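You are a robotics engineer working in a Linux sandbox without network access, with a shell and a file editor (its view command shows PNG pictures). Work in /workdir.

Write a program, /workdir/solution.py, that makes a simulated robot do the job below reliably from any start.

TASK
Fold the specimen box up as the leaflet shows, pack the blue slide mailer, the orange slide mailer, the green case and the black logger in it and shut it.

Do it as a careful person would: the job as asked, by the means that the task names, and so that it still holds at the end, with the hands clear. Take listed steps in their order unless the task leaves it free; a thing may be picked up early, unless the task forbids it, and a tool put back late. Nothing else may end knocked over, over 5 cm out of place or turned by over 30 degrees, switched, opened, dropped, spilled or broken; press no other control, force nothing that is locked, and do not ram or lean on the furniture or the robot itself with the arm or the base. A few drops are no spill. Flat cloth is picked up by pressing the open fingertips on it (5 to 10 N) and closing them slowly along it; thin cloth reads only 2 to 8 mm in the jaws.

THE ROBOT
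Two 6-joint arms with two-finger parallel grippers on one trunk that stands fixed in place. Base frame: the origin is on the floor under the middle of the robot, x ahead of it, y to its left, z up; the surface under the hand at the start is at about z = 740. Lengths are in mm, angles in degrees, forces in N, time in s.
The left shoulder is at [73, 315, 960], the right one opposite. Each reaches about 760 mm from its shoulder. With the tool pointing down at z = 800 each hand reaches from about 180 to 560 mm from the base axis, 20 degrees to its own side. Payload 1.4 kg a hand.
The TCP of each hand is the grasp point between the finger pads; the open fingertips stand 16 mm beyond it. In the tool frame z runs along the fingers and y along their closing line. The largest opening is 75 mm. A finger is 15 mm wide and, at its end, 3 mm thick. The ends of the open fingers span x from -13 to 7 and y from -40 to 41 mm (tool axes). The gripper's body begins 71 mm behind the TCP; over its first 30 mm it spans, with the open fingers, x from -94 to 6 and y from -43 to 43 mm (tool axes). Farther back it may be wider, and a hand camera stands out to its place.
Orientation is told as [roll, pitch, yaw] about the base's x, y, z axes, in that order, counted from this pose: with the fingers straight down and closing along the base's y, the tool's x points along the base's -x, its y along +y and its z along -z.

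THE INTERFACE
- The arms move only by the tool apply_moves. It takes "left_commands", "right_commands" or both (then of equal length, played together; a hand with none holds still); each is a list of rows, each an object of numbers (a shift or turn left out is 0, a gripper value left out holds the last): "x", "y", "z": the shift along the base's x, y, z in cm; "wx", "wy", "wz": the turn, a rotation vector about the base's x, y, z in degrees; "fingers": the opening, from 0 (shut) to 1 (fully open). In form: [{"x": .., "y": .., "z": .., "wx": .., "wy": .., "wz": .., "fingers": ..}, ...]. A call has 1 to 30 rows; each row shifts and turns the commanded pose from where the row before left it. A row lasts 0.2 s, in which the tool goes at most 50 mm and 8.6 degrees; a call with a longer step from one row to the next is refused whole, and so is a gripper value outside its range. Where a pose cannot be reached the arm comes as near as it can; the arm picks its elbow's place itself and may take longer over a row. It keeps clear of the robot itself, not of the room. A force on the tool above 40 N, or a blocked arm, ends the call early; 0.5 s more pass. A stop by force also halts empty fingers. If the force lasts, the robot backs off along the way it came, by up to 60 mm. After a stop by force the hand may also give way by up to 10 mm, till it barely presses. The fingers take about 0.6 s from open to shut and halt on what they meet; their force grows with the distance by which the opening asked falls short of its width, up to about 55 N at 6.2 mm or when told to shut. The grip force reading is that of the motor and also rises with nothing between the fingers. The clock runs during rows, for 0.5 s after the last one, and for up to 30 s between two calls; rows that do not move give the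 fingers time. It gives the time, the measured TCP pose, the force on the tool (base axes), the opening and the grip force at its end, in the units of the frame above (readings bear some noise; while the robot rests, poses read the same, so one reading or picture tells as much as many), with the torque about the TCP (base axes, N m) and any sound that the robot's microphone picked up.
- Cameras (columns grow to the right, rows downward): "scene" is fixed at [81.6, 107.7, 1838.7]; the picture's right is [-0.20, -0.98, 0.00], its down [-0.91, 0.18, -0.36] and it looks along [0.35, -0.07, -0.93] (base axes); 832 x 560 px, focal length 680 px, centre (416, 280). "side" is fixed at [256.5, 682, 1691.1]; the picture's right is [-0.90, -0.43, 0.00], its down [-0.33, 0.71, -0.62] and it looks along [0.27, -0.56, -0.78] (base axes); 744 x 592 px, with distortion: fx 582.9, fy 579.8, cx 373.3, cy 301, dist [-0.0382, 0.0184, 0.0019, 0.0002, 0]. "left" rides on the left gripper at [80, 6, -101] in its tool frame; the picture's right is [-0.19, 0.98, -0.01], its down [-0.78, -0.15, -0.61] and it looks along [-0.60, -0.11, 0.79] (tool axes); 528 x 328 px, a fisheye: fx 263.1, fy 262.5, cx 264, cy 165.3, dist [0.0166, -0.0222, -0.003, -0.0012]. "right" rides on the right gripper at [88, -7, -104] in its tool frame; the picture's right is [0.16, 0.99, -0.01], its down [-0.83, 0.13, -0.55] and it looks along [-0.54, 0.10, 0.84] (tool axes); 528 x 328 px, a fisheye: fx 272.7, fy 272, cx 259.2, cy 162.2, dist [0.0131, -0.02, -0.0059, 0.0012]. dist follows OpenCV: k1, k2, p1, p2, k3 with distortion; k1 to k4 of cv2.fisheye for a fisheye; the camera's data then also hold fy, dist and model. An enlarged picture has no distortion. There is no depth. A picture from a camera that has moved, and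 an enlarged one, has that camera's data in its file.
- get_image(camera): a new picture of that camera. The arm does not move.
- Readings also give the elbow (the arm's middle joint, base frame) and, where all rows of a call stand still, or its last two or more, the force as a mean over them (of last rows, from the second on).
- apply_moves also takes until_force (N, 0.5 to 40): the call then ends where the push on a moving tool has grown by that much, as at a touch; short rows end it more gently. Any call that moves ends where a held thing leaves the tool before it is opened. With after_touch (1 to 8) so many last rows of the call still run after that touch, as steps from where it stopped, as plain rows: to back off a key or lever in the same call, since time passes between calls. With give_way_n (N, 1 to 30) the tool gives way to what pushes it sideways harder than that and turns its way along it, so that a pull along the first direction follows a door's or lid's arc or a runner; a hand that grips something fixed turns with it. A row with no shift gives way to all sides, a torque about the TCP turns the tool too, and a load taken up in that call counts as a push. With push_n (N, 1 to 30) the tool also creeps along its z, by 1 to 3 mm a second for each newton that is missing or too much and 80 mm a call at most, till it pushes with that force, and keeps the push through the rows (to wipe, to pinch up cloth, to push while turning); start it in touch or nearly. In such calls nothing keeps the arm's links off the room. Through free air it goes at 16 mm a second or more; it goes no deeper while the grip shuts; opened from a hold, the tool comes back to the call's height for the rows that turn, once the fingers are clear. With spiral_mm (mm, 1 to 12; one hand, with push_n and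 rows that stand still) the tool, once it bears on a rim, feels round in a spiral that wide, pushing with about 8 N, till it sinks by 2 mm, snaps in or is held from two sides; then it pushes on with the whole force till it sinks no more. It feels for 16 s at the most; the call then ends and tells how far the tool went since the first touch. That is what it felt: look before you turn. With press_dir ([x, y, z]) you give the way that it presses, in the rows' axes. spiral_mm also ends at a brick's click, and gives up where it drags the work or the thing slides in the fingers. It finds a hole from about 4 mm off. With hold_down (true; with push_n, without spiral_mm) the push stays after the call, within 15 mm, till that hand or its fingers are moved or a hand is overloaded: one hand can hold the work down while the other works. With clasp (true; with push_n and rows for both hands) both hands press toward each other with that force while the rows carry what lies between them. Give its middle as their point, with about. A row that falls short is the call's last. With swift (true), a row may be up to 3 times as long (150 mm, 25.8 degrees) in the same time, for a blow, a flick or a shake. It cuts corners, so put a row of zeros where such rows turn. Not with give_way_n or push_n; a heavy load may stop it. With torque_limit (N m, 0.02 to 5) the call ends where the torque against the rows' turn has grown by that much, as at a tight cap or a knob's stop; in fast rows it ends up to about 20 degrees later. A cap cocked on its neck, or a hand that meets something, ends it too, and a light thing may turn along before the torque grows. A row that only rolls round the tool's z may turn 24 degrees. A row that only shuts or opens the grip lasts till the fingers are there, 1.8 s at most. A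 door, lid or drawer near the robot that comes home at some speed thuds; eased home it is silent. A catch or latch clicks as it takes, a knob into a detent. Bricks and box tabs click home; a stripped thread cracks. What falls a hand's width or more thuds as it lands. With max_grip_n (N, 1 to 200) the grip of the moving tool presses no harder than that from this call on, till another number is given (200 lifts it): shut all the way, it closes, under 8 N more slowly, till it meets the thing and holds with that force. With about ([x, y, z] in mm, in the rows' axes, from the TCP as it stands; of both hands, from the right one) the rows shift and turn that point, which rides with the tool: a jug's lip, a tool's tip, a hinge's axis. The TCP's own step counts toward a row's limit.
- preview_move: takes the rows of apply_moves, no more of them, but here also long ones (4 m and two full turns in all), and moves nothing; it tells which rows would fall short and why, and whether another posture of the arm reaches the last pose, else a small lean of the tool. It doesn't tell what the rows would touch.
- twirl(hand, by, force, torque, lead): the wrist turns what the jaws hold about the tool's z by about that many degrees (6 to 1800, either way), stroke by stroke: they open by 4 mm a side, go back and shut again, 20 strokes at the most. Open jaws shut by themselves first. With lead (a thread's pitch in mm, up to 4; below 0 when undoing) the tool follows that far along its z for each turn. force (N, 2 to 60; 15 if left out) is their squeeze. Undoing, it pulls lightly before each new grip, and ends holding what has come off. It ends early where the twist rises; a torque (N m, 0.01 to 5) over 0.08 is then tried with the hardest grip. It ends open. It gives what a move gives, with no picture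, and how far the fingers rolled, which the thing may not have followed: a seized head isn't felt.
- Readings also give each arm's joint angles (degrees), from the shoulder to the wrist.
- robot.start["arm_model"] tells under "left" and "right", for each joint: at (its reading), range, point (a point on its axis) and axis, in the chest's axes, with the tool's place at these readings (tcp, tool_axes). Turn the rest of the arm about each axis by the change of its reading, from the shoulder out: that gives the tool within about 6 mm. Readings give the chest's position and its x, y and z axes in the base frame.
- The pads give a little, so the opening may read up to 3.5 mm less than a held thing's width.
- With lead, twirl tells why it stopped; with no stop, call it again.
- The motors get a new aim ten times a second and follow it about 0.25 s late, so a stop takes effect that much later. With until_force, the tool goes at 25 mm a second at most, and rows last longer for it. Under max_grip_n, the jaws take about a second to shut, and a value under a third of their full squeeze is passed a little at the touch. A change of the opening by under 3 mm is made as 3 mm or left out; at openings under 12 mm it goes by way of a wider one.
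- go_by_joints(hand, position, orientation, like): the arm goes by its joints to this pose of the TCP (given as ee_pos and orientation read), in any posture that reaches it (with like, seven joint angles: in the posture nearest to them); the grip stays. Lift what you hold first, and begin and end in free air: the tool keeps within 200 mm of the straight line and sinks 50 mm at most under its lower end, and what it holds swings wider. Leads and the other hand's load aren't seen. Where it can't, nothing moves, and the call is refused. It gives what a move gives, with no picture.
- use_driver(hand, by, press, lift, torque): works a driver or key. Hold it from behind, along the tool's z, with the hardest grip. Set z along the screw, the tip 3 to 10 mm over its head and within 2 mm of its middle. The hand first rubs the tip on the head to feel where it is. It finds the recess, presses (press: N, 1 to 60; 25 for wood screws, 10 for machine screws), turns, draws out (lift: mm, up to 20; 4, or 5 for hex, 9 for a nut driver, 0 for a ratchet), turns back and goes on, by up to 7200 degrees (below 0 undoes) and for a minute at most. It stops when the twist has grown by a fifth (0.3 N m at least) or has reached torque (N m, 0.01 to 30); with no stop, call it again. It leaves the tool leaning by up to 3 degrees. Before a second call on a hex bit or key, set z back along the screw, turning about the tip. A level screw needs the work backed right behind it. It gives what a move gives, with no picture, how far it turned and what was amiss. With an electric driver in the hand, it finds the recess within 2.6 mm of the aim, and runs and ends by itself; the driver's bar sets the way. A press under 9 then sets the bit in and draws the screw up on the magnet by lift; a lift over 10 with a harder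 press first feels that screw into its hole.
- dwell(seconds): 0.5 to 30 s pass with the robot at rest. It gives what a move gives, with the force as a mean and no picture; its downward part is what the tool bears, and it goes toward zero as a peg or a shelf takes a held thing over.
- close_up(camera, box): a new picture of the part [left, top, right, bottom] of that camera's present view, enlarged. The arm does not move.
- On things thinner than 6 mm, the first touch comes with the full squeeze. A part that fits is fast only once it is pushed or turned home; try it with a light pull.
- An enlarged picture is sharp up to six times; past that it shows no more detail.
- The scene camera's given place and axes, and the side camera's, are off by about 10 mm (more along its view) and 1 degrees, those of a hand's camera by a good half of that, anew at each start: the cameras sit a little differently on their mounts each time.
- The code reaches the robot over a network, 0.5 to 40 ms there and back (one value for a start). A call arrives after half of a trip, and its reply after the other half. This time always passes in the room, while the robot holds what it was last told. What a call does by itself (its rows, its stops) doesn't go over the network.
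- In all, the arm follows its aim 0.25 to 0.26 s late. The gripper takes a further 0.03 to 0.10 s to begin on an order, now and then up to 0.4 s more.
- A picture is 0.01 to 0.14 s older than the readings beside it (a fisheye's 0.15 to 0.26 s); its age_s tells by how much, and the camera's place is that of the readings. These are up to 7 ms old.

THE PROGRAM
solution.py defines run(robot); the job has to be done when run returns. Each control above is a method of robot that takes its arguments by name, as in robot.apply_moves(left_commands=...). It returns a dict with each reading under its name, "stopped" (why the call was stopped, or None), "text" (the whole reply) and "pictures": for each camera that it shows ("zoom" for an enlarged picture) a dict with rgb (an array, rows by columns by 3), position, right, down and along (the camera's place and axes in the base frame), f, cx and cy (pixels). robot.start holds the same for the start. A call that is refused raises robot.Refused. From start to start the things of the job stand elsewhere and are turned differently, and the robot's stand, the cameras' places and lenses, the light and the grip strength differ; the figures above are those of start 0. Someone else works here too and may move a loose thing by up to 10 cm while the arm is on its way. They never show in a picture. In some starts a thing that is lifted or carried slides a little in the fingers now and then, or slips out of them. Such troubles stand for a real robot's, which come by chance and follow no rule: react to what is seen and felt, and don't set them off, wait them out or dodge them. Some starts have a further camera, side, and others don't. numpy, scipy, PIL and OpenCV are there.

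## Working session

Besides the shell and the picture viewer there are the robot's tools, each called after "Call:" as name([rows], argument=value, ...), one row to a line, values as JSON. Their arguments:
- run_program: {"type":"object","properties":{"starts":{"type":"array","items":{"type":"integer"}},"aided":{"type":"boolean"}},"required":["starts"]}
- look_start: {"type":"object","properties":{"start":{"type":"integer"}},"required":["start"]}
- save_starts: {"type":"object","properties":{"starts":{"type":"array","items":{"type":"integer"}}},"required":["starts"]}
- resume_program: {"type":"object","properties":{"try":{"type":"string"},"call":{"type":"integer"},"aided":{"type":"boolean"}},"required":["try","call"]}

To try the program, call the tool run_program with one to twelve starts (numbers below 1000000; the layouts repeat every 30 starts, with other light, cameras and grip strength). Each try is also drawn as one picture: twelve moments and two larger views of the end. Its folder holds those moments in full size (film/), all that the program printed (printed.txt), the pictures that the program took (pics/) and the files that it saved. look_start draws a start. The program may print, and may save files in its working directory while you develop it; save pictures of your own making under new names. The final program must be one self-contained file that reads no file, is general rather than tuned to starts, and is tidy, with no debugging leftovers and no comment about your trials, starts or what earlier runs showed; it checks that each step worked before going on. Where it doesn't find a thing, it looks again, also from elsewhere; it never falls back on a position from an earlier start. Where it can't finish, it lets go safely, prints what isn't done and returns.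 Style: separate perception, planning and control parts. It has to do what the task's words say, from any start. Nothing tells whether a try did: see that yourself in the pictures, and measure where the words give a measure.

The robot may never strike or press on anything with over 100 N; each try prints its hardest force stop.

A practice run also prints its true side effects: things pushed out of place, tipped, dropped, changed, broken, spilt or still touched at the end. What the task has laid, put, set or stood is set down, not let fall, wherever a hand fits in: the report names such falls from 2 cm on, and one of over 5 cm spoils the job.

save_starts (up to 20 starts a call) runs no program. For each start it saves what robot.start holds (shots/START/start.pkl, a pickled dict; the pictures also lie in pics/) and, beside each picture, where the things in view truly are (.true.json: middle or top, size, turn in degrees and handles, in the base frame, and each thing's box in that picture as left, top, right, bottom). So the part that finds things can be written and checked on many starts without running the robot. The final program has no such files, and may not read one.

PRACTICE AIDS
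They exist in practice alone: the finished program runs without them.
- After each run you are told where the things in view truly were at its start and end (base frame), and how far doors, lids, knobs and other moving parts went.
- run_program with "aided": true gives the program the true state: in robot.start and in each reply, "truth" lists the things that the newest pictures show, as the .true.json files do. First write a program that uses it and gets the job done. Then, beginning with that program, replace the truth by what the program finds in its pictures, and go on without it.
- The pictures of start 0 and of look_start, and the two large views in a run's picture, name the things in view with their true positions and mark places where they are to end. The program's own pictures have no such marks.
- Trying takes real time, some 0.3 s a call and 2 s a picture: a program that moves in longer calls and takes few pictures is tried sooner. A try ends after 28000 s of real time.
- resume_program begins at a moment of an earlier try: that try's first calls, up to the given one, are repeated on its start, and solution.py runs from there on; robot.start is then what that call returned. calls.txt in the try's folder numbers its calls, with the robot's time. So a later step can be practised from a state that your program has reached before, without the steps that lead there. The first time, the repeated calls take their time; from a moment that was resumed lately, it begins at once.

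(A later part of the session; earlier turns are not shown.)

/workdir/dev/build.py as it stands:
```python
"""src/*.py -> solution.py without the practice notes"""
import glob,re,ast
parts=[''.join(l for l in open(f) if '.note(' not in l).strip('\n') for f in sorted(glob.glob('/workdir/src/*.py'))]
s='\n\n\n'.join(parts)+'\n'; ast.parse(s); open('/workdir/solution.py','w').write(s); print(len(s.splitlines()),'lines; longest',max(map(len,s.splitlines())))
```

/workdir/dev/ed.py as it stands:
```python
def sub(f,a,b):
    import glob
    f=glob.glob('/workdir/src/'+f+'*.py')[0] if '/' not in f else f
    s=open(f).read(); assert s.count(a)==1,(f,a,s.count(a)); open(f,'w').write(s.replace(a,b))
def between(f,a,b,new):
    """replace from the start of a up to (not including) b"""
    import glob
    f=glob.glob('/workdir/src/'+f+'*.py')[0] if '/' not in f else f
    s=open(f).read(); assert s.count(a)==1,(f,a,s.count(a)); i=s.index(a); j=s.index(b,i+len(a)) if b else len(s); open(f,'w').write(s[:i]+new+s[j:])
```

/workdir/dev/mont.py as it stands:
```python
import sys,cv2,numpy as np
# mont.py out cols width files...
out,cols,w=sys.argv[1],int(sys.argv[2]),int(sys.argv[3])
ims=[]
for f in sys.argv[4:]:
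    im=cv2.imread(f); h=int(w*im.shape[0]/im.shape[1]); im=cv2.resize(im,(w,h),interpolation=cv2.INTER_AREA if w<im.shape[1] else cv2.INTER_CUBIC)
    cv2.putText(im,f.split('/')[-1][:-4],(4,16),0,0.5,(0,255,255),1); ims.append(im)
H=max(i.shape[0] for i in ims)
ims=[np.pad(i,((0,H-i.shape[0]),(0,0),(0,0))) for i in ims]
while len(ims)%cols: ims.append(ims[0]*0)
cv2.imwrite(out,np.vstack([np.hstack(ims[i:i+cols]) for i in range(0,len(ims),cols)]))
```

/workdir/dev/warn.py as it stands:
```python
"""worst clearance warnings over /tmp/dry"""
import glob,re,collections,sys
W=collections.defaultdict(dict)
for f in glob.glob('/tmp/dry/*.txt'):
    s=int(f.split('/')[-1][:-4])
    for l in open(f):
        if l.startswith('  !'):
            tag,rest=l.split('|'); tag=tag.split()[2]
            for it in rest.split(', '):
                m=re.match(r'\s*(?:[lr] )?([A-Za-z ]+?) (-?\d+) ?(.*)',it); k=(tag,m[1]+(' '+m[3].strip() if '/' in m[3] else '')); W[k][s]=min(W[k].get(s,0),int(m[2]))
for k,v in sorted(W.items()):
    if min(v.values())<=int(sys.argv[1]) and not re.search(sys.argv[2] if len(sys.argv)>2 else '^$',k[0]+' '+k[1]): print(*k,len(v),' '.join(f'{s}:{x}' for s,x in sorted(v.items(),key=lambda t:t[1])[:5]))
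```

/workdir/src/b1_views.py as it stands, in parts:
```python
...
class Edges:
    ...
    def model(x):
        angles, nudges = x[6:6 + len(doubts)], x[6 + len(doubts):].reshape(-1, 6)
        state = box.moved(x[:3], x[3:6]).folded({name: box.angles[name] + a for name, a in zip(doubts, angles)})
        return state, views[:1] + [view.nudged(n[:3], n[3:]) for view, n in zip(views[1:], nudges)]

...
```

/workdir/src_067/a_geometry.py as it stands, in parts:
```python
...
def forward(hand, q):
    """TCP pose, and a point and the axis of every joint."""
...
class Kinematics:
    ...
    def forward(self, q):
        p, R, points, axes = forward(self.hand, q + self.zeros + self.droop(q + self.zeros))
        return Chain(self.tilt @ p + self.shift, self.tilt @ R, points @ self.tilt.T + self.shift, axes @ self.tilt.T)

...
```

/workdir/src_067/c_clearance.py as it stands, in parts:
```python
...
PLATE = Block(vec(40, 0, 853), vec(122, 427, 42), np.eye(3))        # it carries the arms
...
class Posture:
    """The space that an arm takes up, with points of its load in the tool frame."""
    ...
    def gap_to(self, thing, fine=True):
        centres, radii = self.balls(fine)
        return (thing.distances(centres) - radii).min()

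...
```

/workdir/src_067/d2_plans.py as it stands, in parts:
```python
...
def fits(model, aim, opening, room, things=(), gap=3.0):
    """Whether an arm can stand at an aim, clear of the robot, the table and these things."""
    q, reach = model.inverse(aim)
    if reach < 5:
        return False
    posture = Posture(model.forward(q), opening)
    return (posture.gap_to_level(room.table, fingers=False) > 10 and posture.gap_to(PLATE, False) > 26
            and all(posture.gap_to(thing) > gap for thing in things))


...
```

```bash
cd /workdir; PYTHONPATH=dev python3 - <<'E'
from ed import *
sub('d2_',"""    if reach < 5:
        return False
""","""    if reach < 5 or Posture(forward(model.hand, q), opening).gap_to(PLATE, False) < 15:    # the robot goes by the read pose
        return False
""")
E
cd dev; for s in 4 5; do timeout 280 ./dryall $s 99 >/dev/null 2>&1; ./sum | grep -v 's;== DONE;$' | cut -c1-250 | head; ./sum | grep -c DONE; python3 warn.py -4 'crease.* flap$' | cut -c1-200 | head; done; cd ..; python3 dev/build.py
```

```text
30
pinch:79<crease_wing:366<achieve:100 Cplate 1 3:-9
raise_blank:117<fold_sides:78<achieve:100 Cplate 1 3:-6
30
lever_tabs:324<start_tabs:303<fold_front:220 CN j5/body 1 11:-8
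lever_tabs:327<start_tabs:303<fold_front:220 CN j5/body 1 11:-8
2571 lines; longest 148
```

Call:
run_program(starts=[1141,1145,1148,1149,1151,1153,1156,1157,1158,1159])

```text
start 1141: the program ran to its end; ended at 1268 s after 585 calls; force stops 0; side effects: none; picture: runs/068_start1141/film.png
truly, at the start (base frame, mm): specimen box middle [484.0, 71.0, 736.0], turned -3.0 degrees; blue slide mailer middle [579.0, 525.0, 743.0], turned 86.0 degrees; specimen box inside top [484.0, 73.0, 737.0], turned -3.0 degrees; orange slide mailer middle [480.0, -222.0, 743.0], turned 102.0 degrees; green case middle [533.0, 467.0, 743.0], turned 109.0 degrees; black logger middle [365.0, 497.0, 743.0], turned 113.0 degrees; specimen box left lid wing middle [390.0, 290.0, 736.0], turned to 0.0 degrees (shut 90.0, open 0.0); specimen box left front ear middle [361.0, -29.0, 736.0], turned to -0.0 degrees (shut 90.0, open 0.0); specimen box left side middle [367.0, 78.0, 736.0], turned to 0.0 degrees (shut 90.0, open 0.0); specimen box lid flap middle [502.0, 378.0, 736.0], turned to 0.0 degrees (shut 90.0, open 0.0); specimen box lid middle [496.0, 280.0, 736.0], turned to 0.0 degrees (shut 90.0, open 0.0); specimen box left back ear middle [373.0, 185.0, 736.0], turned to 0.0 degrees (shut 90.0, open 0.0); specimen box front wall middle [478.0, -36.0, 736.0], turned to -0.0 degrees (shut 90.0, open 0.0); specimen box wall top middle [476.0, -64.0, 736.0], turned to -0.0 degrees (shut 90.0, open 0.0); specimen box back wall middle [490.0, 179.0, 736.0], turned to -0.0 degrees (shut 90.0, open 0.0); specimen box inner wall middle [474.0, -93.0, 736.0], turned to -0.0 degrees (shut 90.0, open 0.0)
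truly, at the end (base frame, mm): specimen box middle [408.0, -10.0, 736.0], turned 0.0 degrees; blue slide mailer middle [439.0, 22.0, 746.0], turned -179.0 degrees; specimen box inside top [408.0, -8.0, 737.0], turned 0.0 degrees; orange slide mailer middle [434.0, -31.0, 746.0], turned -180.0 degrees; green case middle [362.0, 24.0, 746.0], turned 180.0 degrees; black logger middle [366.0, -32.0, 746.0], turned 91.0 degrees; specimen box left front ear middle [346.0, -88.0, 761.0], turned to 89.6 degrees (shut 90.0, open 0.0); specimen box wall top middle [409.0, -88.0, 787.0], turned to 86.1 degrees (shut 90.0, open 0.0); specimen box left back ear middle [345.0, 68.0, 761.0], turned to 89.5 degrees (shut 90.0, open 0.0); specimen box front wall middle [409.0, -92.0, 761.0], turned to 89.5 degrees (shut 90.0, open 0.0); specimen box inner wall middle [409.0, -85.0, 762.0], turned to 93.2 degrees (shut 90.0, open 0.0); specimen box back wall middle [408.0, 73.0, 761.0], turned to 87.7 degrees (shut 90.0, open 0.0); specimen box lid flap middle [409.0, -80.0, 759.0], turned to 84.8 degrees (shut 90.0, open 0.0); specimen box right front ear middle [471.0, -88.0, 761.0], turned to 89.6 degrees (shut 90.0, open 0.0)
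truly, parts that move: specimen box left lid wing turns from 90 (shut) to 0 (open) degrees: 0 at the start, 0 to 150.8 on the way, 88.9 at the end; specimen box left front ear turns from 90 (shut) to 0 (open) degrees: -0 at the start, -26.1 to 157.8 on the way, 89.6 at the end; specimen box left side turns from 90 (shut) to 0 (open) degrees: 0 at the start, -0.6 to 147.1 on the way, 89.7 at the end; specimen box lid flap turns from 90 (shut) to 0 (open) degrees: 0 at the start, -14.4 to 104.8 on the way, 84.8 at the end; specimen box lid turns from 90 (shut) to 0 (open) degrees: 0 at the start, -2.3 to 95.2 on the way, 94.8 at the end; specimen box left back ear turns from 90 (shut) to 0 (open) degrees: 0 at the start, -26.5 to 157.5 on the way, 89.5 at the end; specimen box front wall turns from 90 (shut) to 0 (open) degrees: -0 at the start, -0.5 to 90.5 on the way, 89.5 at the end; specimen box wall top turns from 90 (shut) to 0 (open) degrees: -0 at the start, -0.1 to 98.1 on the way, 86.1 at the end
The box is folded, packed and shut.

start 1145: the program ran to its end; ended at 1236 s after 581 calls; force stops 0; side effects: none; picture: runs/068_start1145/film.png
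truly, at the start (base frame, mm): specimen box middle [503.0, 63.0, 739.0], turned 167.0 degrees; blue slide mailer middle [657.0, 305.0, 746.0], turned 134.0 degrees; specimen box inside top [503.0, 61.0, 740.0], turned 167.0 degrees; orange slide mailer middle [435.0, 378.0, 746.0], turned -79.0 degrees; green case middle [325.0, 123.0, 746.0], turned 68.0 degrees; black logger middle [485.0, -366.0, 746.0], turned -21.0 degrees; specimen box right lid wing middle [350.0, -119.0, 739.0], turned to 0.0 degrees (shut 90.0, open 0.0); specimen box right front ear middle [414.0, 194.0, 739.0], turned to -0.0 degrees (shut 90.0, open 0.0); specimen box right back ear middle [364.0, -14.0, 739.0], turned to 0.0 degrees (shut 90.0, open 0.0); specimen box right side middle [389.0, 90.0, 739.0], turned to 0.0 degrees (shut 90.0, open 0.0); specimen box lid middle [454.0, -141.0, 739.0], turned to 0.0 degrees (shut 90.0, open 0.0); specimen box back wall middle [478.0, -42.0, 739.0], turned to -0.0 degrees (shut 90.0, open 0.0); specimen box wall top middle [535.0, 195.0, 739.0], turned to -0.0 degrees (shut 90.0, open 0.0); specimen box front wall middle [528.0, 167.0, 739.0], turned to -0.0 degrees (shut 90.0, open 0.0); specimen box inner wall middle [541.0, 223.0, 739.0], turned to -0.0 degrees (shut 90.0, open 0.0); specimen box lid flap middle [432.0, -236.0, 739.0], turned to 0.0 degrees (shut 90.0, open 0.0)
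truly, at the end (base frame, mm): specimen box middle [404.0, 5.0, 739.0], turned 180.0 degrees; blue slide mailer middle [434.0, -23.0, 749.0], turned 179.0 degrees; specimen box inside top [404.0, 4.0, 740.0], turned 180.0 degrees; orange slide mailer middle [431.0, 30.0, 749.0], turned -1.0 degrees; green case middle [359.0, -28.0, 749.0], turned 179.0 degrees; black logger middle [360.0, 30.0, 749.0], turned 90.0 degrees; specimen box right front ear middle [342.0, 84.0, 765.0], turned to 89.6 degrees (shut 90.0, open 0.0); specimen box wall top middle [404.0, 84.0, 790.0], turned to 89.9 degrees (shut 90.0, open 0.0); specimen box right back ear middle [341.0, -73.0, 765.0], turned to 89.5 degrees (shut 90.0, open 0.0); specimen box front wall middle [404.0, 87.0, 765.0], turned to 89.4 degrees (shut 90.0, open 0.0); specimen box inner wall middle [404.0, 80.0, 765.0], turned to 89.4 degrees (shut 90.0, open 0.0); specimen box back wall middle [404.0, -77.0, 765.0], turned to 87.7 degrees (shut 90.0, open 0.0); specimen box lid flap middle [404.0, 76.0, 762.0], turned to 84.9 degrees (shut 90.0, open 0.0); specimen box left front ear middle [466.0, 84.0, 765.0], turned to 89.6 degrees (shut 90.0, open 0.0); specimen box left back ear middle [467.0, -73.0, 765.0], turned to 89.5 degrees (shut 90.0, open 0.0)
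truly, parts that move: specimen box right lid wing turns from 90 (shut) to 0 (open) degrees: 0 at the start, 0 to 154.1 on the way, 91.3 at the end; specimen box right front ear turns from 90 (shut) to 0 (open) degrees: -0 at the start, -20.4 to 157.3 on the way, 89.6 at the end; specimen box right back ear turns from 90 (shut) to 0 (open) degrees: 0 at the start, -20.7 to 158.2 on the way, 89.5 at the end; specimen box right side turns from 90 (shut) to 0 (open) degrees: 0 at the start, 0 to 145 on the way, 89.7 at the end; specimen box lid turns from 90 (shut) to 0 (open) degrees: 0 at the start, -1.5 to 94.8 on the way, 94.8 at the end; specimen box back wall turns from 90 (shut) to 0 (open) degrees: -0 at the start, -10.7 to 90.4 on the way, 87.7 at the end; specimen box wall top turns from 90 (shut) to 0 (open) degrees: -0 at the start, -0.1 to 98.2 on the way, 89.9 at the end; specimen box front wall turns from 90 (shut) to 0 (open) degrees: -0 at the start, -0.7 to 90.5 on the way, 89.4 at the end
The box is folded, packed and shut.

start 1148: the program ran to its end; ended at 1357 s after 607 calls; force stops 0; side effects: none; picture: runs/068_start1148/film.png
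truly, at the start (base frame, mm): specimen box middle [418.0, 28.0, 745.0], turned 169.0 degrees; blue slide mailer middle [458.0, 299.0, 753.0], turned 179.0 degrees; specimen box inside top [417.0, 27.0, 746.0], turned 169.0 degrees; orange slide mailer middle [339.0, 383.0, 753.0], turned -109.0 degrees; green case middle [413.0, -356.0, 752.0], turned 131.0 degrees; black logger middle [450.0, 413.0, 752.0], turned 162.0 degrees; specimen box right front ear middle [323.0, 156.0, 745.0], turned to -0.0 degrees (shut 90.0, open 0.0); specimen box inner wall middle [449.0, 190.0, 745.0], turned to -0.0 degrees (shut 90.0, open 0.0); specimen box wall top middle [444.0, 162.0, 745.0], turned to -0.0 degrees (shut 90.0, open 0.0); specimen box lid flap middle [359.0, -273.0, 745.0], turned to 0.0 degrees (shut 90.0, open 0.0); specimen box front wall middle [438.0, 134.0, 745.0], turned to -0.0 degrees (shut 90.0, open 0.0); specimen box right side middle [303.0, 51.0, 745.0], turned to 0.0 degrees (shut 90.0, open 0.0); specimen box lid middle [378.0, -177.0, 745.0], turned to 0.0 degrees (shut 90.0, open 0.0); specimen box right lid wing middle [272.0, -160.0, 745.0], turned to 0.0 degrees (shut 90.0, open 0.0); specimen box left front ear middle [553.0, 112.0, 745.0], turned to -0.0 degrees (shut 90.0, open 0.0); specimen box left lid wing middle [482.0, -201.0, 745.0], turned to 0.0 degrees (shut 90.0, open 0.0)
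truly, at the end (base frame, mm): specimen box middle [398.0, 9.0, 745.0], turned -178.0 degrees; blue slide mailer middle [430.0, -22.0, 756.0], turned -177.0 degrees; specimen box inside top [398.0, 7.0, 746.0], turned -178.0 degrees; orange slide mailer middle [425.0, 32.0, 756.0], turned -177.0 degrees; green case middle [358.0, -29.0, 755.0], turned -177.0 degrees; black logger middle [351.0, 35.0, 755.0], turned 93.0 degrees; specimen box right front ear middle [332.0, 84.0, 770.0], turned to 89.6 degrees (shut 90.0, open 0.0); specimen box wall top middle [395.0, 87.0, 796.0], turned to 86.9 degrees (shut 90.0, open 0.0); specimen box right back ear middle [338.0, -72.0, 770.0], turned to 89.5 degrees (shut 90.0, open 0.0); specimen box front wall middle [395.0, 90.0, 770.0], turned to 89.4 degrees (shut 90.0, open 0.0); specimen box inner wall middle [395.0, 83.0, 771.0], turned to 92.3 degrees (shut 90.0, open 0.0); specimen box back wall middle [402.0, -74.0, 770.0], turned to 87.7 degrees (shut 90.0, open 0.0); specimen box lid flap middle [395.0, 79.0, 768.0], turned to 84.9 degrees (shut 90.0, open 0.0); specimen box left front ear middle [457.0, 90.0, 770.0], turned to 89.6 degrees (shut 90.0, open 0.0); specimen box left back ear middle [464.0, -67.0, 770.0], turned to 89.5 degrees (shut 90.0, open 0.0)
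truly, parts that move: specimen box right front ear turns from 90 (shut) to 0 (open) degrees: -0 at the start, -27.8 to 156.4 on the way, 89.6 at the end; specimen box inner wall turns from 90 (shut) to 0 (open) degrees: -0 at the start, -0 to 110.1 on the way, 92.3 at the end; specimen box wall top turns from 90 (shut) to 0 (open) degrees: -0 at the start, -0.1 to 98.2 on the way, 86.9 at the end; specimen box lid flap turns from 90 (shut) to 0 (open) degrees: 0 at the start, -22.3 to 110.8 on the way, 84.9 at the end; specimen box front wall turns from 90 (shut) to 0 (open) degrees: -0 at the start, -1.5 to 90.5 on the way, 89.4 at the end; specimen box right side turns from 90 (shut) to 0 (open) degrees: 0 at the start, 0 to 147.8 on the way, 89.7 at the end; specimen box lid turns from 90 (shut) to 0 (open) degrees: 0 at the start, -1.8 to 94.8 on the way, 94.8 at the end; specimen box right lid wing turns from 90 (shut) to 0 (open) degrees: 0 at the start, 0 to 157.4 on the way, 93.2 at the end
Trying to bring the blank into reach: the right hand missed the green case.
The box is folded, packed and shut.

start 1149: the program ran to its end; ended at 1200 s after 553 calls; force stops 0; side effects: none; picture: runs/068_start1149/film.png
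truly, at the start (base frame, mm): specimen box middle [489.0, 86.0, 733.0], turned -157.0 degrees; blue slide mailer middle [647.0, 315.0, 741.0], turned 13.0 degrees; specimen box inside top [490.0, 84.0, 735.0], turned -157.0 degrees; orange slide mailer middle [614.0, 506.0, 741.0], turned 4.0 degrees; green case middle [433.0, -190.0, 741.0], turned -13.0 degrees; black logger middle [480.0, 394.0, 741.0], turned -153.0 degrees; specimen box right lid wing middle [475.0, -151.0, 733.0], turned to 0.0 degrees (shut 90.0, open 0.0); specimen box lid flap middle [611.0, -196.0, 733.0], turned to 0.0 degrees (shut 90.0, open 0.0); specimen box lid middle [572.0, -106.0, 733.0], turned to 0.0 degrees (shut 90.0, open 0.0); specimen box right back ear middle [424.0, -58.0, 733.0], turned to 0.0 degrees (shut 90.0, open 0.0)
truly, at the end (base frame, mm): specimen box middle [446.0, 7.0, 733.0], turned 179.0 degrees; blue slide mailer middle [482.0, -23.0, 744.0], turned -2.0 degrees; specimen box inside top [446.0, 5.0, 735.0], turned 179.0 degrees; orange slide mailer middle [477.0, 33.0, 744.0], turned -2.0 degrees; green case middle [400.0, -24.0, 744.0], turned -1.0 degrees; black logger middle [404.0, 33.0, 744.0], turned 88.0 degrees; specimen box right front ear middle [385.0, 87.0, 759.0], turned to 89.6 degrees (shut 90.0, open 0.0); specimen box right back ear middle [381.0, -70.0, 759.0], turned to 89.5 degrees (shut 90.0, open 0.0); specimen box wall top middle [448.0, 86.0, 785.0], turned to 88.6 degrees (shut 90.0, open 0.0); specimen box front wall middle [448.0, 89.0, 759.0], turned to 89.4 degrees (shut 90.0, open 0.0); specimen box back wall middle [444.0, -75.0, 759.0], turned to 87.7 degrees (shut 90.0, open 0.0); specimen box inner wall middle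 [448.0, 82.0, 759.0], turned to 90.7 degrees (shut 90.0, open 0.0); specimen box lid flap middle [447.0, 77.0, 757.0], turned to 84.8 degrees (shut 90.0, open 0.0)
truly, parts that move: specimen box right lid wing turns from 90 (shut) to 0 (open) degrees: 0 at the start, 0 to 152.9 on the way, 90.7 at the end; specimen box lid flap turns from 90 (shut) to 0 (open) degrees: 0 at the start, -21.7 to 102.1 on the way, 84.8 at the end; specimen box lid turns from 90 (shut) to 0 (open) degrees: 0 at the start, -1.8 to 94.8 on the way, 94.8 at the end; specimen box right back ear turns from 90 (shut) to 0 (open) degrees: 0 at the start, -23.3 to 158.5 on the way, 89.5 at the end; specimen box right side turns from 90 (shut) to 0 (open) degrees: 0 at the start, -0.2 to 146 on the way, 89.7 at the end; specimen box right front ear turns from 90 (shut) to 0 (open) degrees: -0 at the start, -22.9 to 157.9 on the way, 89.6 at the end; specimen box front wall turns from 90 (shut) to 0 (open) degrees: -0 at the start, -1.4 to 90.6 on the way, 89.4 at the end; specimen box wall top turns from 90 (shut) to 0 (open) degrees: -0 at the start, -0.1 to 98.3 on the way, 88.6 at the end
The box is folded, packed and shut.

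start 1151: the program ran to its end; ended at 1233 s after 563 calls; force stops 0; side effects: none; picture: runs/068_start1151/film.png
truly, at the start (base frame, mm): specimen box middle [395.0, 28.0, 740.0], turned 145.0 degrees; blue slide mailer middle [317.0, 250.0, 748.0], turned 72.0 degrees; specimen box inside top [394.0, 26.0, 742.0], turned 145.0 degrees; orange slide mailer middle [612.0, 321.0, 748.0], turned 153.0 degrees; green case middle [357.0, 334.0, 748.0], turned -56.0 degrees; black logger middle [419.0, -439.0, 747.0], turned -152.0 degrees; specimen box right front ear middle [360.0, 183.0, 740.0], turned to -0.0 degrees (shut 90.0, open 0.0); specimen box inner wall middle [489.0, 163.0, 740.0], turned to -0.0 degrees (shut 90.0, open 0.0); specimen box back wall middle [334.0, -60.0, 740.0], turned to -0.0 degrees (shut 90.0, open 0.0); specimen box lid middle [276.0, -144.0, 740.0], turned to -0.0 degrees (shut 90.0, open 0.0); specimen box wall top middle [473.0, 140.0, 740.0], turned to -0.0 degrees (shut 90.0, open 0.0); specimen box right lid wing middle [186.0, -86.0, 740.0], turned to 0.0 degrees (shut 90.0, open 0.0); specimen box front wall middle [456.0, 116.0, 740.0], turned to -0.0 degrees (shut 90.0, open 0.0); specimen box right back ear middle [238.0, 7.0, 740.0], turned to 0.0 degrees (shut 90.0, open 0.0); specimen box right side middle [299.0, 95.0, 740.0], turned to 0.0 degrees (shut 90.0, open 0.0); specimen box lid flap middle [220.0, -224.0, 740.0], turned to 0.0 degrees (shut 90.0, open 0.0)
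truly, at the end (base frame, mm): specimen box middle [405.0, 6.0, 740.0], turned 180.0 degrees; blue slide mailer middle [436.0, -22.0, 751.0], turned 179.0 degrees; specimen box inside top [405.0, 4.0, 742.0], turned 180.0 degrees; orange slide mailer middle [427.0, 35.0, 751.0], turned 179.0 degrees; green case middle [362.0, -27.0, 751.0], turned -1.0 degrees; black logger middle [361.0, 27.0, 750.0], turned -90.0 degrees; specimen box right front ear middle [344.0, 85.0, 766.0], turned to 89.6 degrees (shut 90.0, open 0.0); specimen box wall top middle [406.0, 84.0, 792.0], turned to 87.4 degrees (shut 90.0, open 0.0); specimen box front wall middle [406.0, 88.0, 766.0], turned to 89.4 degrees (shut 90.0, open 0.0); specimen box right back ear middle [342.0, -72.0, 766.0], turned to 89.5 degrees (shut 90.0, open 0.0); specimen box inner wall middle [406.0, 81.0, 767.0], turned to 91.9 degrees (shut 90.0, open 0.0); specimen box lid flap middle [406.0, 76.0, 764.0], turned to 84.8 degrees (shut 90.0, open 0.0); specimen box back wall middle [405.0, -77.0, 766.0], turned to 87.7 degrees (shut 90.0, open 0.0); specimen box left front ear middle [468.0, 84.0, 766.0], turned to 89.6 degrees (shut 90.0, open 0.0); specimen box left back ear middle [468.0, -73.0, 766.0], turned to 89.5 degrees (shut 90.0, open 0.0)
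truly, parts that move: specimen box right front ear turns from 90 (shut) to 0 (open) degrees: -0 at the start, -22.2 to 156.6 on the way, 89.6 at the end; specimen box inner wall turns from 90 (shut) to 0 (open) degrees: -0 at the start, -0 to 107.1 on the way, 91.9 at the end; specimen box back wall turns from 90 (shut) to 0 (open) degrees: -0 at the start, -11.2 to 87.7 on the way, 87.7 at the end; specimen box lid turns from 90 (shut) to 0 (open) degrees: -0 at the start, -1.8 to 94.8 on the way, 94.8 at the end; specimen box wall top turns from 90 (shut) to 0 (open) degrees: -0 at the start, -0.1 to 98.1 on the way, 87.4 at the end; specimen box right lid wing turns from 90 (shut) to 0 (open) degrees: 0 at the start, 0 to 153 on the way, 90.6 at the end; specimen box front wall turns from 90 (shut) to 0 (open) degrees: -0 at the start, -0.9 to 90.5 on the way, 89.4 at the end; specimen box right back ear turns from 90 (shut) to 0 (open) degrees: 0 at the start, -22.5 to 158.7 on the way, 89.5 at the end
The box is folded, packed and shut.

start 1153: the program ran to its end; ended at 1239 s after 565 calls; force stops 0; side effects: none; picture: runs/068_start1153/film.png
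truly, at the start (base frame, mm): specimen box middle [444.0, -104.0, 733.0], turned -11.0 degrees; blue slide mailer middle [364.0, 549.0, 740.0], turned -139.0 degrees; specimen box inside top [445.0, -103.0, 734.0], turned -11.0 degrees; orange slide mailer middle [560.0, 381.0, 740.0], turned 143.0 degrees; green case middle [318.0, 353.0, 740.0], turned -83.0 degrees; black logger middle [548.0, -320.0, 739.0], turned 122.0 degrees; specimen box left lid wing middle [382.0, 125.0, 733.0], turned to 0.0 degrees (shut 90.0, open 0.0); specimen box lid flap middle [505.0, 196.0, 733.0], turned to 0.0 degrees (shut 90.0, open 0.0); specimen box inner wall middle [412.0, -266.0, 733.0], turned to -0.0 degrees (shut 90.0, open 0.0); specimen box left back ear middle [351.0, 23.0, 733.0], turned to 0.0 degrees (shut 90.0, open 0.0); specimen box lid middle [486.0, 101.0, 733.0], turned to 0.0 degrees (shut 90.0, open 0.0); specimen box wall top middle [418.0, -238.0, 733.0], turned to -0.0 degrees (shut 90.0, open 0.0); specimen box left front ear middle [308.0, -187.0, 733.0], turned to -0.0 degrees (shut 90.0, open 0.0); specimen box front wall middle [423.0, -210.0, 733.0], turned to -0.0 degrees (shut 90.0, open 0.0); specimen box back wall middle [466.0, 1.0, 733.0], turned to -0.0 degrees (shut 90.0, open 0.0); specimen box right front ear middle [538.0, -233.0, 733.0], turned to -0.0 degrees (shut 90.0, open 0.0)
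truly, at the end (base frame, mm): specimen box middle [394.0, -1.0, 733.0], turned -2.0 degrees; blue slide mailer middle [424.0, 29.0, 743.0], turned 178.0 degrees; specimen box inside top [394.0, 1.0, 734.0], turned -2.0 degrees; orange slide mailer middle [420.0, -23.0, 743.0], turned 179.0 degrees; green case middle [350.0, 33.0, 743.0], turned -3.0 degrees; black logger middle [351.0, -27.0, 742.0], turned -92.0 degrees; specimen box left front ear middle [329.0, -78.0, 758.0], turned to 89.6 degrees (shut 90.0, open 0.0); specimen box left back ear middle [333.0, 79.0, 758.0], turned to 89.5 degrees (shut 90.0, open 0.0); specimen box wall top middle [392.0, -80.0, 784.0], turned to 88.5 degrees (shut 90.0, open 0.0); specimen box front wall middle [392.0, -83.0, 758.0], turned to 89.4 degrees (shut 90.0, open 0.0); specimen box inner wall middle [392.0, -76.0, 759.0], turned to 90.8 degrees (shut 90.0, open 0.0); specimen box back wall middle [396.0, 82.0, 758.0], turned to 87.7 degrees (shut 90.0, open 0.0); specimen box lid flap middle [392.0, -71.0, 756.0], turned to 84.8 degrees (shut 90.0, open 0.0); specimen box right front ear middle [454.0, -81.0, 758.0], turned to 89.6 degrees (shut 90.0, open 0.0); specimen box right back ear middle [459.0, 76.0, 758.0], turned to 89.5 degrees (shut 90.0, open 0.0)
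truly, parts that move: specimen box left lid wing turns from 90 (shut) to 0 (open) degrees: 0 at the start, 0 to 152.9 on the way, 90.6 at the end; specimen box lid flap turns from 90 (shut) to 0 (open) degrees: 0 at the start, -20.5 to 101.9 on the way, 84.8 at the end; specimen box inner wall turns from 90 (shut) to 0 (open) degrees: -0 at the start, -0 to 102.3 on the way, 90.8 at the end; specimen box left back ear turns from 90 (shut) to 0 (open) degrees: 0 at the start, -27.5 to 158.4 on the way, 89.5 at the end; specimen box lid turns from 90 (shut) to 0 (open) degrees: 0 at the start, -1.9 to 94.8 on the way, 94.8 at the end; specimen box wall top turns from 90 (shut) to 0 (open) degrees: -0 at the start, -0.1 to 98.2 on the way, 88.5 at the end; specimen box left front ear turns from 90 (shut) to 0 (open) degrees: -0 at the start, -27.1 to 156.3 on the way, 89.6 at the end; specimen box front wall turns from 90 (shut) to 0 (open) degrees: -0 at the start, -1.1 to 90.6 on the way, 89.4 at the end
The box is folded, packed and shut.

start 1156: the program ran to its end; ended at 1303 s after 588 calls; force stops 0; side effects: none; picture: runs/068_start1156/film.png
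truly, at the start (base frame, mm): specimen box middle [420.0, -116.0, 738.0], turned -6.0 degrees; blue slide mailer middle [582.0, 286.0, 746.0], turned 177.0 degrees; specimen box inside top [420.0, -114.0, 739.0], turned -6.0 degrees; orange slide mailer middle [389.0, 246.0, 746.0], turned -158.0 degrees; green case middle [454.0, 337.0, 746.0], turned -62.0 degrees; black logger middle [389.0, -370.0, 745.0], turned 65.0 degrees; specimen box left side middle [303.0, -103.0, 738.0], turned to 0.0 degrees (shut 90.0, open 0.0); specimen box left lid wing middle [337.0, 107.0, 738.0], turned to 0.0 degrees (shut 90.0, open 0.0); specimen box left back ear middle [315.0, 3.0, 738.0], turned to 0.0 degrees (shut 90.0, open 0.0); specimen box left front ear middle [292.0, -210.0, 738.0], turned to -0.0 degrees (shut 90.0, open 0.0); specimen box lid middle [442.0, 92.0, 738.0], turned to 0.0 degrees (shut 90.0, open 0.0); specimen box back wall middle [431.0, -9.0, 738.0], turned to -0.0 degrees (shut 90.0, open 0.0); specimen box lid flap middle [453.0, 189.0, 738.0], turned to 0.0 degrees (shut 90.0, open 0.0); specimen box front wall middle [408.0, -223.0, 738.0], turned to -0.0 degrees (shut 90.0, open 0.0); specimen box wall top middle [405.0, -251.0, 738.0], turned to -0.0 degrees (shut 90.0, open 0.0); specimen box inner wall middle [402.0, -280.0, 738.0], turned to -0.0 degrees (shut 90.0, open 0.0)
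truly, at the end (base frame, mm): specimen box middle [400.0, -6.0, 738.0], turned -1.0 degrees; blue slide mailer middle [432.0, 25.0, 749.0], turned 179.0 degrees; specimen box inside top [400.0, -4.0, 739.0], turned -1.0 degrees; orange slide mailer middle [428.0, -28.0, 749.0], turned 179.0 degrees; green case middle [357.0, 28.0, 749.0], turned -1.0 degrees; specimen box left front ear middle [336.0, -83.0, 764.0], turned to 89.6 degrees (shut 90.0, open 0.0); specimen box wall top middle [399.0, -85.0, 789.0], turned to 87.1 degrees (shut 90.0, open 0.0); specimen box left back ear middle [338.0, 73.0, 764.0], turned to 89.5 degrees (shut 90.0, open 0.0); specimen box front wall middle [399.0, -88.0, 764.0], turned to 89.5 degrees (shut 90.0, open 0.0); specimen box inner wall middle [399.0, -81.0, 764.0], turned to 92.2 degrees (shut 90.0, open 0.0); specimen box back wall middle [401.0, 77.0, 764.0], turned to 87.7 degrees (shut 90.0, open 0.0); specimen box lid flap middle [399.0, -76.0, 761.0], turned to 84.8 degrees (shut 90.0, open 0.0); specimen box right back ear middle [464.0, 71.0, 764.0], turned to 89.5 degrees (shut 90.0, open 0.0)
truly, parts that move: specimen box left side turns from 90 (shut) to 0 (open) degrees: 0 at the start, -0.1 to 147.3 on the way, 89.7 at the end; specimen box left lid wing turns from 90 (shut) to 0 (open) degrees: 0 at the start, 0 to 156.4 on the way, 92.6 at the end; specimen box left back ear turns from 90 (shut) to 0 (open) degrees: 0 at the start, -27.2 to 158.2 on the way, 89.5 at the end; specimen box left front ear turns from 90 (shut) to 0 (open) degrees: -0 at the start, -26.8 to 157.4 on the way, 89.6 at the end; specimen box lid turns from 90 (shut) to 0 (open) degrees: 0 at the start, -1.8 to 94.8 on the way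, 94.8 at the end; specimen box back wall turns from 90 (shut) to 0 (open) degrees: -0 at the start, -10.2 to 90.5 on the way, 87.7 at the end; specimen box lid flap turns from 90 (shut) to 0 (open) degrees: 0 at the start, -20.5 to 100.7 on the way, 84.8 at the end; specimen box front wall turns from 90 (shut) to 0 (open) degrees: -0 at the start, -0.7 to 90.5 on the way, 89.5 at the end
The box is folded, packed and shut.

start 1157: the program ran to its end; ended at 1227 s after 563 calls; force stops 0; side effects: none; picture: runs/068_start1157/film.png
truly, at the start (base frame, mm): specimen box middle [499.0, 29.0, 750.0], turned 174.0 degrees; blue slide mailer middle [402.0, 417.0, 759.0], turned 6.0 degrees; specimen box inside top [499.0, 27.0, 752.0], turned 174.0 degrees; orange slide mailer middle [455.0, -357.0, 759.0], turned 95.0 degrees; green case middle [535.0, 298.0, 758.0], turned 42.0 degrees; black logger middle [315.0, 311.0, 758.0], turned 48.0 degrees; specimen box right front ear middle [393.0, 147.0, 750.0], turned to -0.0 degrees (shut 90.0, open 0.0); specimen box lid flap middle [470.0, -277.0, 750.0], turned to 0.0 degrees (shut 90.0, open 0.0); specimen box inner wall middle [515.0, 192.0, 750.0], turned to -0.0 degrees (shut 90.0, open 0.0); specimen box wall top middle [512.0, 164.0, 750.0], turned to -0.0 degrees (shut 90.0, open 0.0); specimen box right lid wing middle [373.0, -173.0, 750.0], turned to 0.0 degrees (shut 90.0, open 0.0); specimen box front wall middle [510.0, 135.0, 750.0], turned to -0.0 degrees (shut 90.0, open 0.0); specimen box right side middle [383.0, 40.0, 750.0], turned to 0.0 degrees (shut 90.0, open 0.0); specimen box lid middle [479.0, -180.0, 750.0], turned to 0.0 degrees (shut 90.0, open 0.0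); specimen box right back ear middle [373.0, -66.0, 750.0], turned to 0.0 degrees (shut 90.0, open 0.0); specimen box left front ear middle [626.0, 124.0, 750.0], turned to -0.0 degrees (shut 90.0, open 0.0)
truly, at the end (base frame, mm): specimen box middle [393.0, 3.0, 750.0], turned 179.0 degrees; blue slide mailer middle [424.0, -28.0, 762.0], turned -2.0 degrees; specimen box inside top [393.0, 1.0, 752.0], turned 179.0 degrees; orange slide mailer middle [420.0, 23.0, 762.0], turned 179.0 degrees; green case middle [349.0, -29.0, 761.0], turned -1.0 degrees; black logger middle [351.0, 30.0, 761.0], turned -91.0 degrees; specimen box right front ear middle [333.0, 82.0, 776.0], turned to 89.6 degrees (shut 90.0, open 0.0); specimen box wall top middle [395.0, 81.0, 802.0], turned to 88.2 degrees (shut 90.0, open 0.0); specimen box right back ear middle [328.0, -74.0, 776.0], turned to 89.5 degrees (shut 90.0, open 0.0); specimen box front wall middle [395.0, 84.0, 776.0], turned to 89.4 degrees (shut 90.0, open 0.0); specimen box inner wall middle [395.0, 77.0, 777.0], turned to 91.1 degrees (shut 90.0, open 0.0); specimen box back wall middle [391.0, -80.0, 776.0], turned to 87.7 degrees (shut 90.0, open 0.0); specimen box lid flap middle [395.0, 73.0, 774.0], turned to 84.8 degrees (shut 90.0, open 0.0); specimen box left front ear middle [457.0, 79.0, 776.0], turned to 89.6 degrees (shut 90.0, open 0.0); specimen box left back ear middle [454.0, -77.0, 776.0], turned to 89.5 degrees (shut 90.0, open 0.0)
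truly, parts that move: specimen box right front ear turns from 90 (shut) to 0 (open) degrees: -0 at the start, -27.5 to 156.7 on the way, 89.6 at the end; specimen box lid flap turns from 90 (shut) to 0 (open) degrees: 0 at the start, -21.5 to 105.3 on the way, 84.8 at the end; specimen box inner wall turns from 90 (shut) to 0 (open) degrees: -0 at the start, -0 to 109 on the way, 91.1 at the end; specimen box wall top turns from 90 (shut) to 0 (open) degrees: -0 at the start, -0.1 to 98.2 on the way, 88.2 at the end; specimen box right lid wing turns from 90 (shut) to 0 (open) degrees: 0 at the start, 0 to 153.8 on the way, 91.2 at the end; specimen box front wall turns from 90 (shut) to 0 (open) degrees: -0 at the start, -0.8 to 90.6 on the way, 89.4 at the end; specimen box right side turns from 90 (shut) to 0 (open) degrees: 0 at the start, -0.1 to 147.5 on the way, 89.7 at the end; specimen box lid turns from 90 (shut) to 0 (open) degrees: 0 at the start, -1.9 to 94.8 on the way, 94.8 at the end
The box is folded, packed and shut.

start 1158: the program ran to its end; ended at 1235 s after 567 calls; force stops 0; side effects: none; picture: runs/068_start1158/film.png
truly, at the start (base frame, mm): specimen box middle [440.0, 113.0, 738.0], turned 134.0 degrees; blue slide mailer middle [351.0, 520.0, 746.0], turned -63.0 degrees; specimen box inside top [439.0, 112.0, 739.0], turned 134.0 degrees; orange slide mailer middle [485.0, 451.0, 746.0], turned 73.0 degrees; green case middle [447.0, -242.0, 746.0], turned -8.0 degrees; black logger middle [605.0, 299.0, 745.0], turned 107.0 degrees; specimen box lid middle [291.0, -33.0, 738.0], turned to 0.0 degrees (shut 90.0, open 0.0); specimen box right lid wing middle [214.0, 41.0, 738.0], turned to 0.0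 degrees (shut 90.0, open 0.0); specimen box back wall middle [364.0, 38.0, 738.0], turned to -0.0 degrees (shut 90.0, open 0.0); specimen box lid flap middle [221.0, -101.0, 738.0], turned to 0.0 degrees (shut 90.0, open 0.0); specimen box right back ear middle [282.0, 122.0, 738.0], turned to 0.0 degrees (shut 90.0, open 0.0); specimen box left lid wing middle [363.0, -112.0, 738.0], turned to 0.0 degrees (shut 90.0, open 0.0); specimen box left back ear middle [446.0, -45.0, 738.0], turned to 0.0 degrees (shut 90.0, open 0.0); specimen box right side middle [358.0, 197.0, 738.0], turned to 0.0 degrees (shut 90.0, open 0.0); specimen box right front ear middle [435.0, 272.0, 738.0], turned to -0.0 degrees (shut 90.0, open 0.0); specimen box left side middle [522.0, 29.0, 738.0], turned to 0.0 degrees (shut 90.0, open 0.0)
truly, at the end (base frame, mm): specimen box middle [412.0, 4.0, 738.0], turned -180.0 degrees; blue slide mailer middle [441.0, -23.0, 749.0], turned 0.0 degrees; specimen box inside top [412.0, 2.0, 739.0], turned -180.0 degrees; orange slide mailer middle [439.0, 28.0, 749.0], turned 0.0 degrees; green case middle [363.0, -28.0, 749.0], turned 0.0 degrees; black logger middle [371.0, 30.0, 748.0], turned -90.0 degrees; specimen box right front ear middle [349.0, 82.0, 763.0], turned to 89.6 degrees (shut 90.0, open 0.0); specimen box wall top middle [411.0, 82.0, 789.0], turned to 85.8 degrees (shut 90.0, open 0.0); specimen box right back ear middle [348.0, -75.0, 763.0], turned to 89.5 degrees (shut 90.0, open 0.0); specimen box front wall middle [411.0, 86.0, 763.0], turned to 89.5 degrees (shut 90.0, open 0.0); specimen box inner wall middle [411.0, 79.0, 764.0], turned to 93.5 degrees (shut 90.0, open 0.0); specimen box back wall middle [412.0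, -79.0, 763.0], turned to 87.7 degrees (shut 90.0, open 0.0); specimen box lid flap middle [411.0, 74.0, 761.0], turned to 84.8 degrees (shut 90.0, open 0.0); specimen box left front ear middle [474.0, 82.0, 763.0], turned to 89.6 degrees (shut 90.0, open 0.0); specimen box left back ear middle [475.0, -75.0, 763.0], turned to 89.5 degrees (shut 90.0, open 0.0)
truly, parts that move: specimen box lid turns from 90 (shut) to 0 (open) degrees: 0 at the start, -1.5 to 94.8 on the way, 94.8 at the end; specimen box right lid wing turns from 90 (shut) to 0 (open) degrees: 0 at the start, 0 to 154 on the way, 91.2 at the end; specimen box back wall turns from 90 (shut) to 0 (open) degrees: -0 at the start, -9.5 to 87.9 on the way, 87.7 at the end; specimen box lid flap turns from 90 (shut) to 0 (open) degrees: 0 at the start, -20.5 to 105.9 on the way, 84.8 at the end; specimen box right back ear turns from 90 (shut) to 0 (open) degrees: 0 at the start, -26 to 158.1 on the way, 89.5 at the end; specimen box left lid wing turns from 90 (shut) to 0 (open) degrees: 0 at the start, 0 to 153 on the way, 90.6 at the end; specimen box left back ear turns from 90 (shut) to 0 (open) degrees: 0 at the start, -26.8 to 158 on the way, 89.5 at the end; specimen box right side turns from 90 (shut) to 0 (open) degrees: 0 at the start, 0 to 146.9 on the way, 89.7 at the end
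The box is folded, packed and shut.

start 1159: the program ran to its end; ended at 1233 s after 572 calls; force stops 0; side effects: none; picture: runs/068_start1159/film.png
truly, at the start (base frame, mm): specimen box middle [402.0, 151.0, 747.0], turned 172.0 degrees; blue slide mailer middle [488.0, 401.0, 754.0], turned -125.0 degrees; specimen box inside top [401.0, 149.0, 748.0], turned 172.0 degrees; orange slide mailer middle [397.0, 505.0, 754.0], turned -68.0 degrees; green case middle [627.0, 414.0, 754.0], turned -157.0 degrees; black logger middle [580.0, -157.0, 753.0], turned 89.0 degrees; specimen box right back ear middle [272.0, 60.0, 747.0], turned to 0.0 degrees (shut 90.0, open 0.0); specimen box right lid wing middle [268.0, -46.0, 747.0], turned to 0.0 degrees (shut 90.0, open 0.0); specimen box back wall middle [387.0, 44.0, 747.0], turned to -0.0 degrees (shut 90.0, open 0.0); specimen box lid middle [374.0, -57.0, 747.0], turned to -0.0 degrees (shut 90.0, open 0.0); specimen box right side middle [286.0, 166.0, 747.0], turned to -0.0 degrees (shut 90.0, open 0.0); specimen box lid flap middle [361.0, -153.0, 747.0], turned to 0.0 degrees (shut 90.0, open 0.0); specimen box left lid wing middle [479.0, -74.0, 747.0], turned to 0.0 degrees (shut 90.0, open 0.0); specimen box left back ear middle [504.0, 29.0, 747.0], turned to 0.0 degrees (shut 90.0, open 0.0); specimen box right front ear middle [300.0, 273.0, 747.0], turned to -0.0 degrees (shut 90.0, open 0.0); specimen box left side middle [518.0, 135.0, 747.0], turned to 0.0 degrees (shut 90.0, open 0.0)
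truly, at the end (base frame, mm): specimen box middle [404.0, -2.0, 747.0], turned 180.0 degrees; blue slide mailer middle [437.0, -32.0, 757.0], turned 179.0 degrees; specimen box inside top [404.0, -4.0, 748.0], turned 180.0 degrees; orange slide mailer middle [428.0, 18.0, 757.0], turned -1.0 degrees; green case middle [360.0, -35.0, 757.0], turned 180.0 degrees; black logger middle [359.0, 21.0, 756.0], turned 90.0 degrees; specimen box right back ear middle [341.0, -80.0, 772.0], turned to 89.5 degrees (shut 90.0, open 0.0); specimen box right front ear middle [341.0, 76.0, 772.0], turned to 89.6 degrees (shut 90.0, open 0.0); specimen box wall top middle [404.0, 77.0, 798.0], turned to 89.4 degrees (shut 90.0, open 0.0); specimen box back wall middle [404.0, -85.0, 772.0], turned to 87.7 degrees (shut 90.0, open 0.0); specimen box front wall middle [404.0, 80.0, 772.0], turned to 89.4 degrees (shut 90.0, open 0.0); specimen box inner wall middle [404.0, 73.0, 773.0], turned to 89.8 degrees (shut 90.0, open 0.0); specimen box lid flap middle [404.0, 68.0, 770.0], turned to 84.9 degrees (shut 90.0, open 0.0); specimen box left back ear middle [467.0, -80.0, 772.0], turned to 89.5 degrees (shut 90.0, open 0.0); specimen box left front ear middle [466.0, 76.0, 772.0], turned to 89.6 degrees (shut 90.0, open 0.0)
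truly, parts that move: specimen box right back ear turns from 90 (shut) to 0 (open) degrees: 0 at the start, -24 to 157.4 on the way, 89.5 at the end; specimen box right lid wing turns from 90 (shut) to 0 (open) degrees: 0 at the start, 0 to 152.7 on the way, 90.3 at the end; specimen box back wall turns from 90 (shut) to 0 (open) degrees: -0 at the start, -5.6 to 90.5 on the way, 87.7 at the end; specimen box lid turns from 90 (shut) to 0 (open) degrees: -0 at the start, -1.8 to 94.8 on the way, 94.8 at the end; specimen box right side turns from 90 (shut) to 0 (open) degrees: -0 at the start, -0 to 146.2 on the way, 89.7 at the end; specimen box lid flap turns from 90 (shut) to 0 (open) degrees: 0 at the start, -16.3 to 101.8 on the way, 84.9 at the end; specimen box left lid wing turns from 90 (shut) to 0 (open) degrees: 0 at the start, 0 to 153 on the way, 90.5 at the end; specimen box left back ear turns from 90 (shut) to 0 (open) degrees: 0 at the start, -25.5 to 158.4 on the way, 89.5 at the end
The box is folded, packed and shut.
```

```bash
cd /workdir && cp solution.py solution_068.py && cp -r src src_068 2>/dev/null; ls runs/068_start1156; tail -40 runs/068_start1156/printed.txt; ls -v runs/068_start1156/pics/*.png | tail -40
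```

```text
calls.txt
film
film.png
pics
printed.txt
solution.py
The box is folded, packed and shut.
runs/068_start1156/pics/492_zoom.png
runs/068_start1156/pics/504_zoom.png
runs/068_start1156/pics/506_zoom.png
runs/068_start1156/pics/507_zoom.png
runs/068_start1156/pics/508_zoom.png
runs/068_start1156/pics/509_zoom.png
runs/068_start1156/pics/510_scene.png
runs/068_start1156/pics/513_zoom.png
runs/068_start1156/pics/524_zoom.png
runs/068_start1156/pics/526_zoom.png
runs/068_start1156/pics/527_zoom.png
runs/068_start1156/pics/528_zoom.png
runs/068_start1156/pics/529_zoom.png
runs/068_start1156/pics/530_scene.png
runs/068_start1156/pics/532_zoom.png
runs/068_start1156/pics/544_zoom.png
runs/068_start1156/pics/546_zoom.png
runs/068_start1156/pics/547_zoom.png
runs/068_start1156/pics/548_zoom.png
runs/068_start1156/pics/549_zoom.png
runs/068_start1156/pics/551_zoom.png
runs/068_start1156/pics/555_zoom.png
runs/068_start1156/pics/556_zoom.png
runs/068_start1156/pics/557_right.png
runs/068_start1156/pics/587_zoom.png
runs/068_start1156/pics/588_zoom.png
runs/068_start1156/pics/589_zoom.png
runs/068_start1156/pics/590_zoom.png
runs/068_start1156/pics/591_zoom.png
runs/068_start1156/pics/592_zoom.png
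runs/068_start1156/pics/594_zoom.png
runs/068_start1156/pics/609_zoom.png
runs/068_start1156/pics/610_left.png
runs/068_start1156/pics/611_right.png
runs/068_start1156/pics/629_zoom.png
runs/068_start1156/pics/630_zoom.png
runs/068_start1156/pics/631_right.png
runs/068_start1156/pics/632_zoom.png
runs/068_start1156/pics/633_zoom.png
runs/068_start1156/pics/634_zoom.png
```

```bash
cd /workdir && python3 dev/mont.py pics/m.png 6 300 $(ls -v runs/068_start1156/pics/*.png | tail -48 | head -30) && echo ok
```

```text
ok
```

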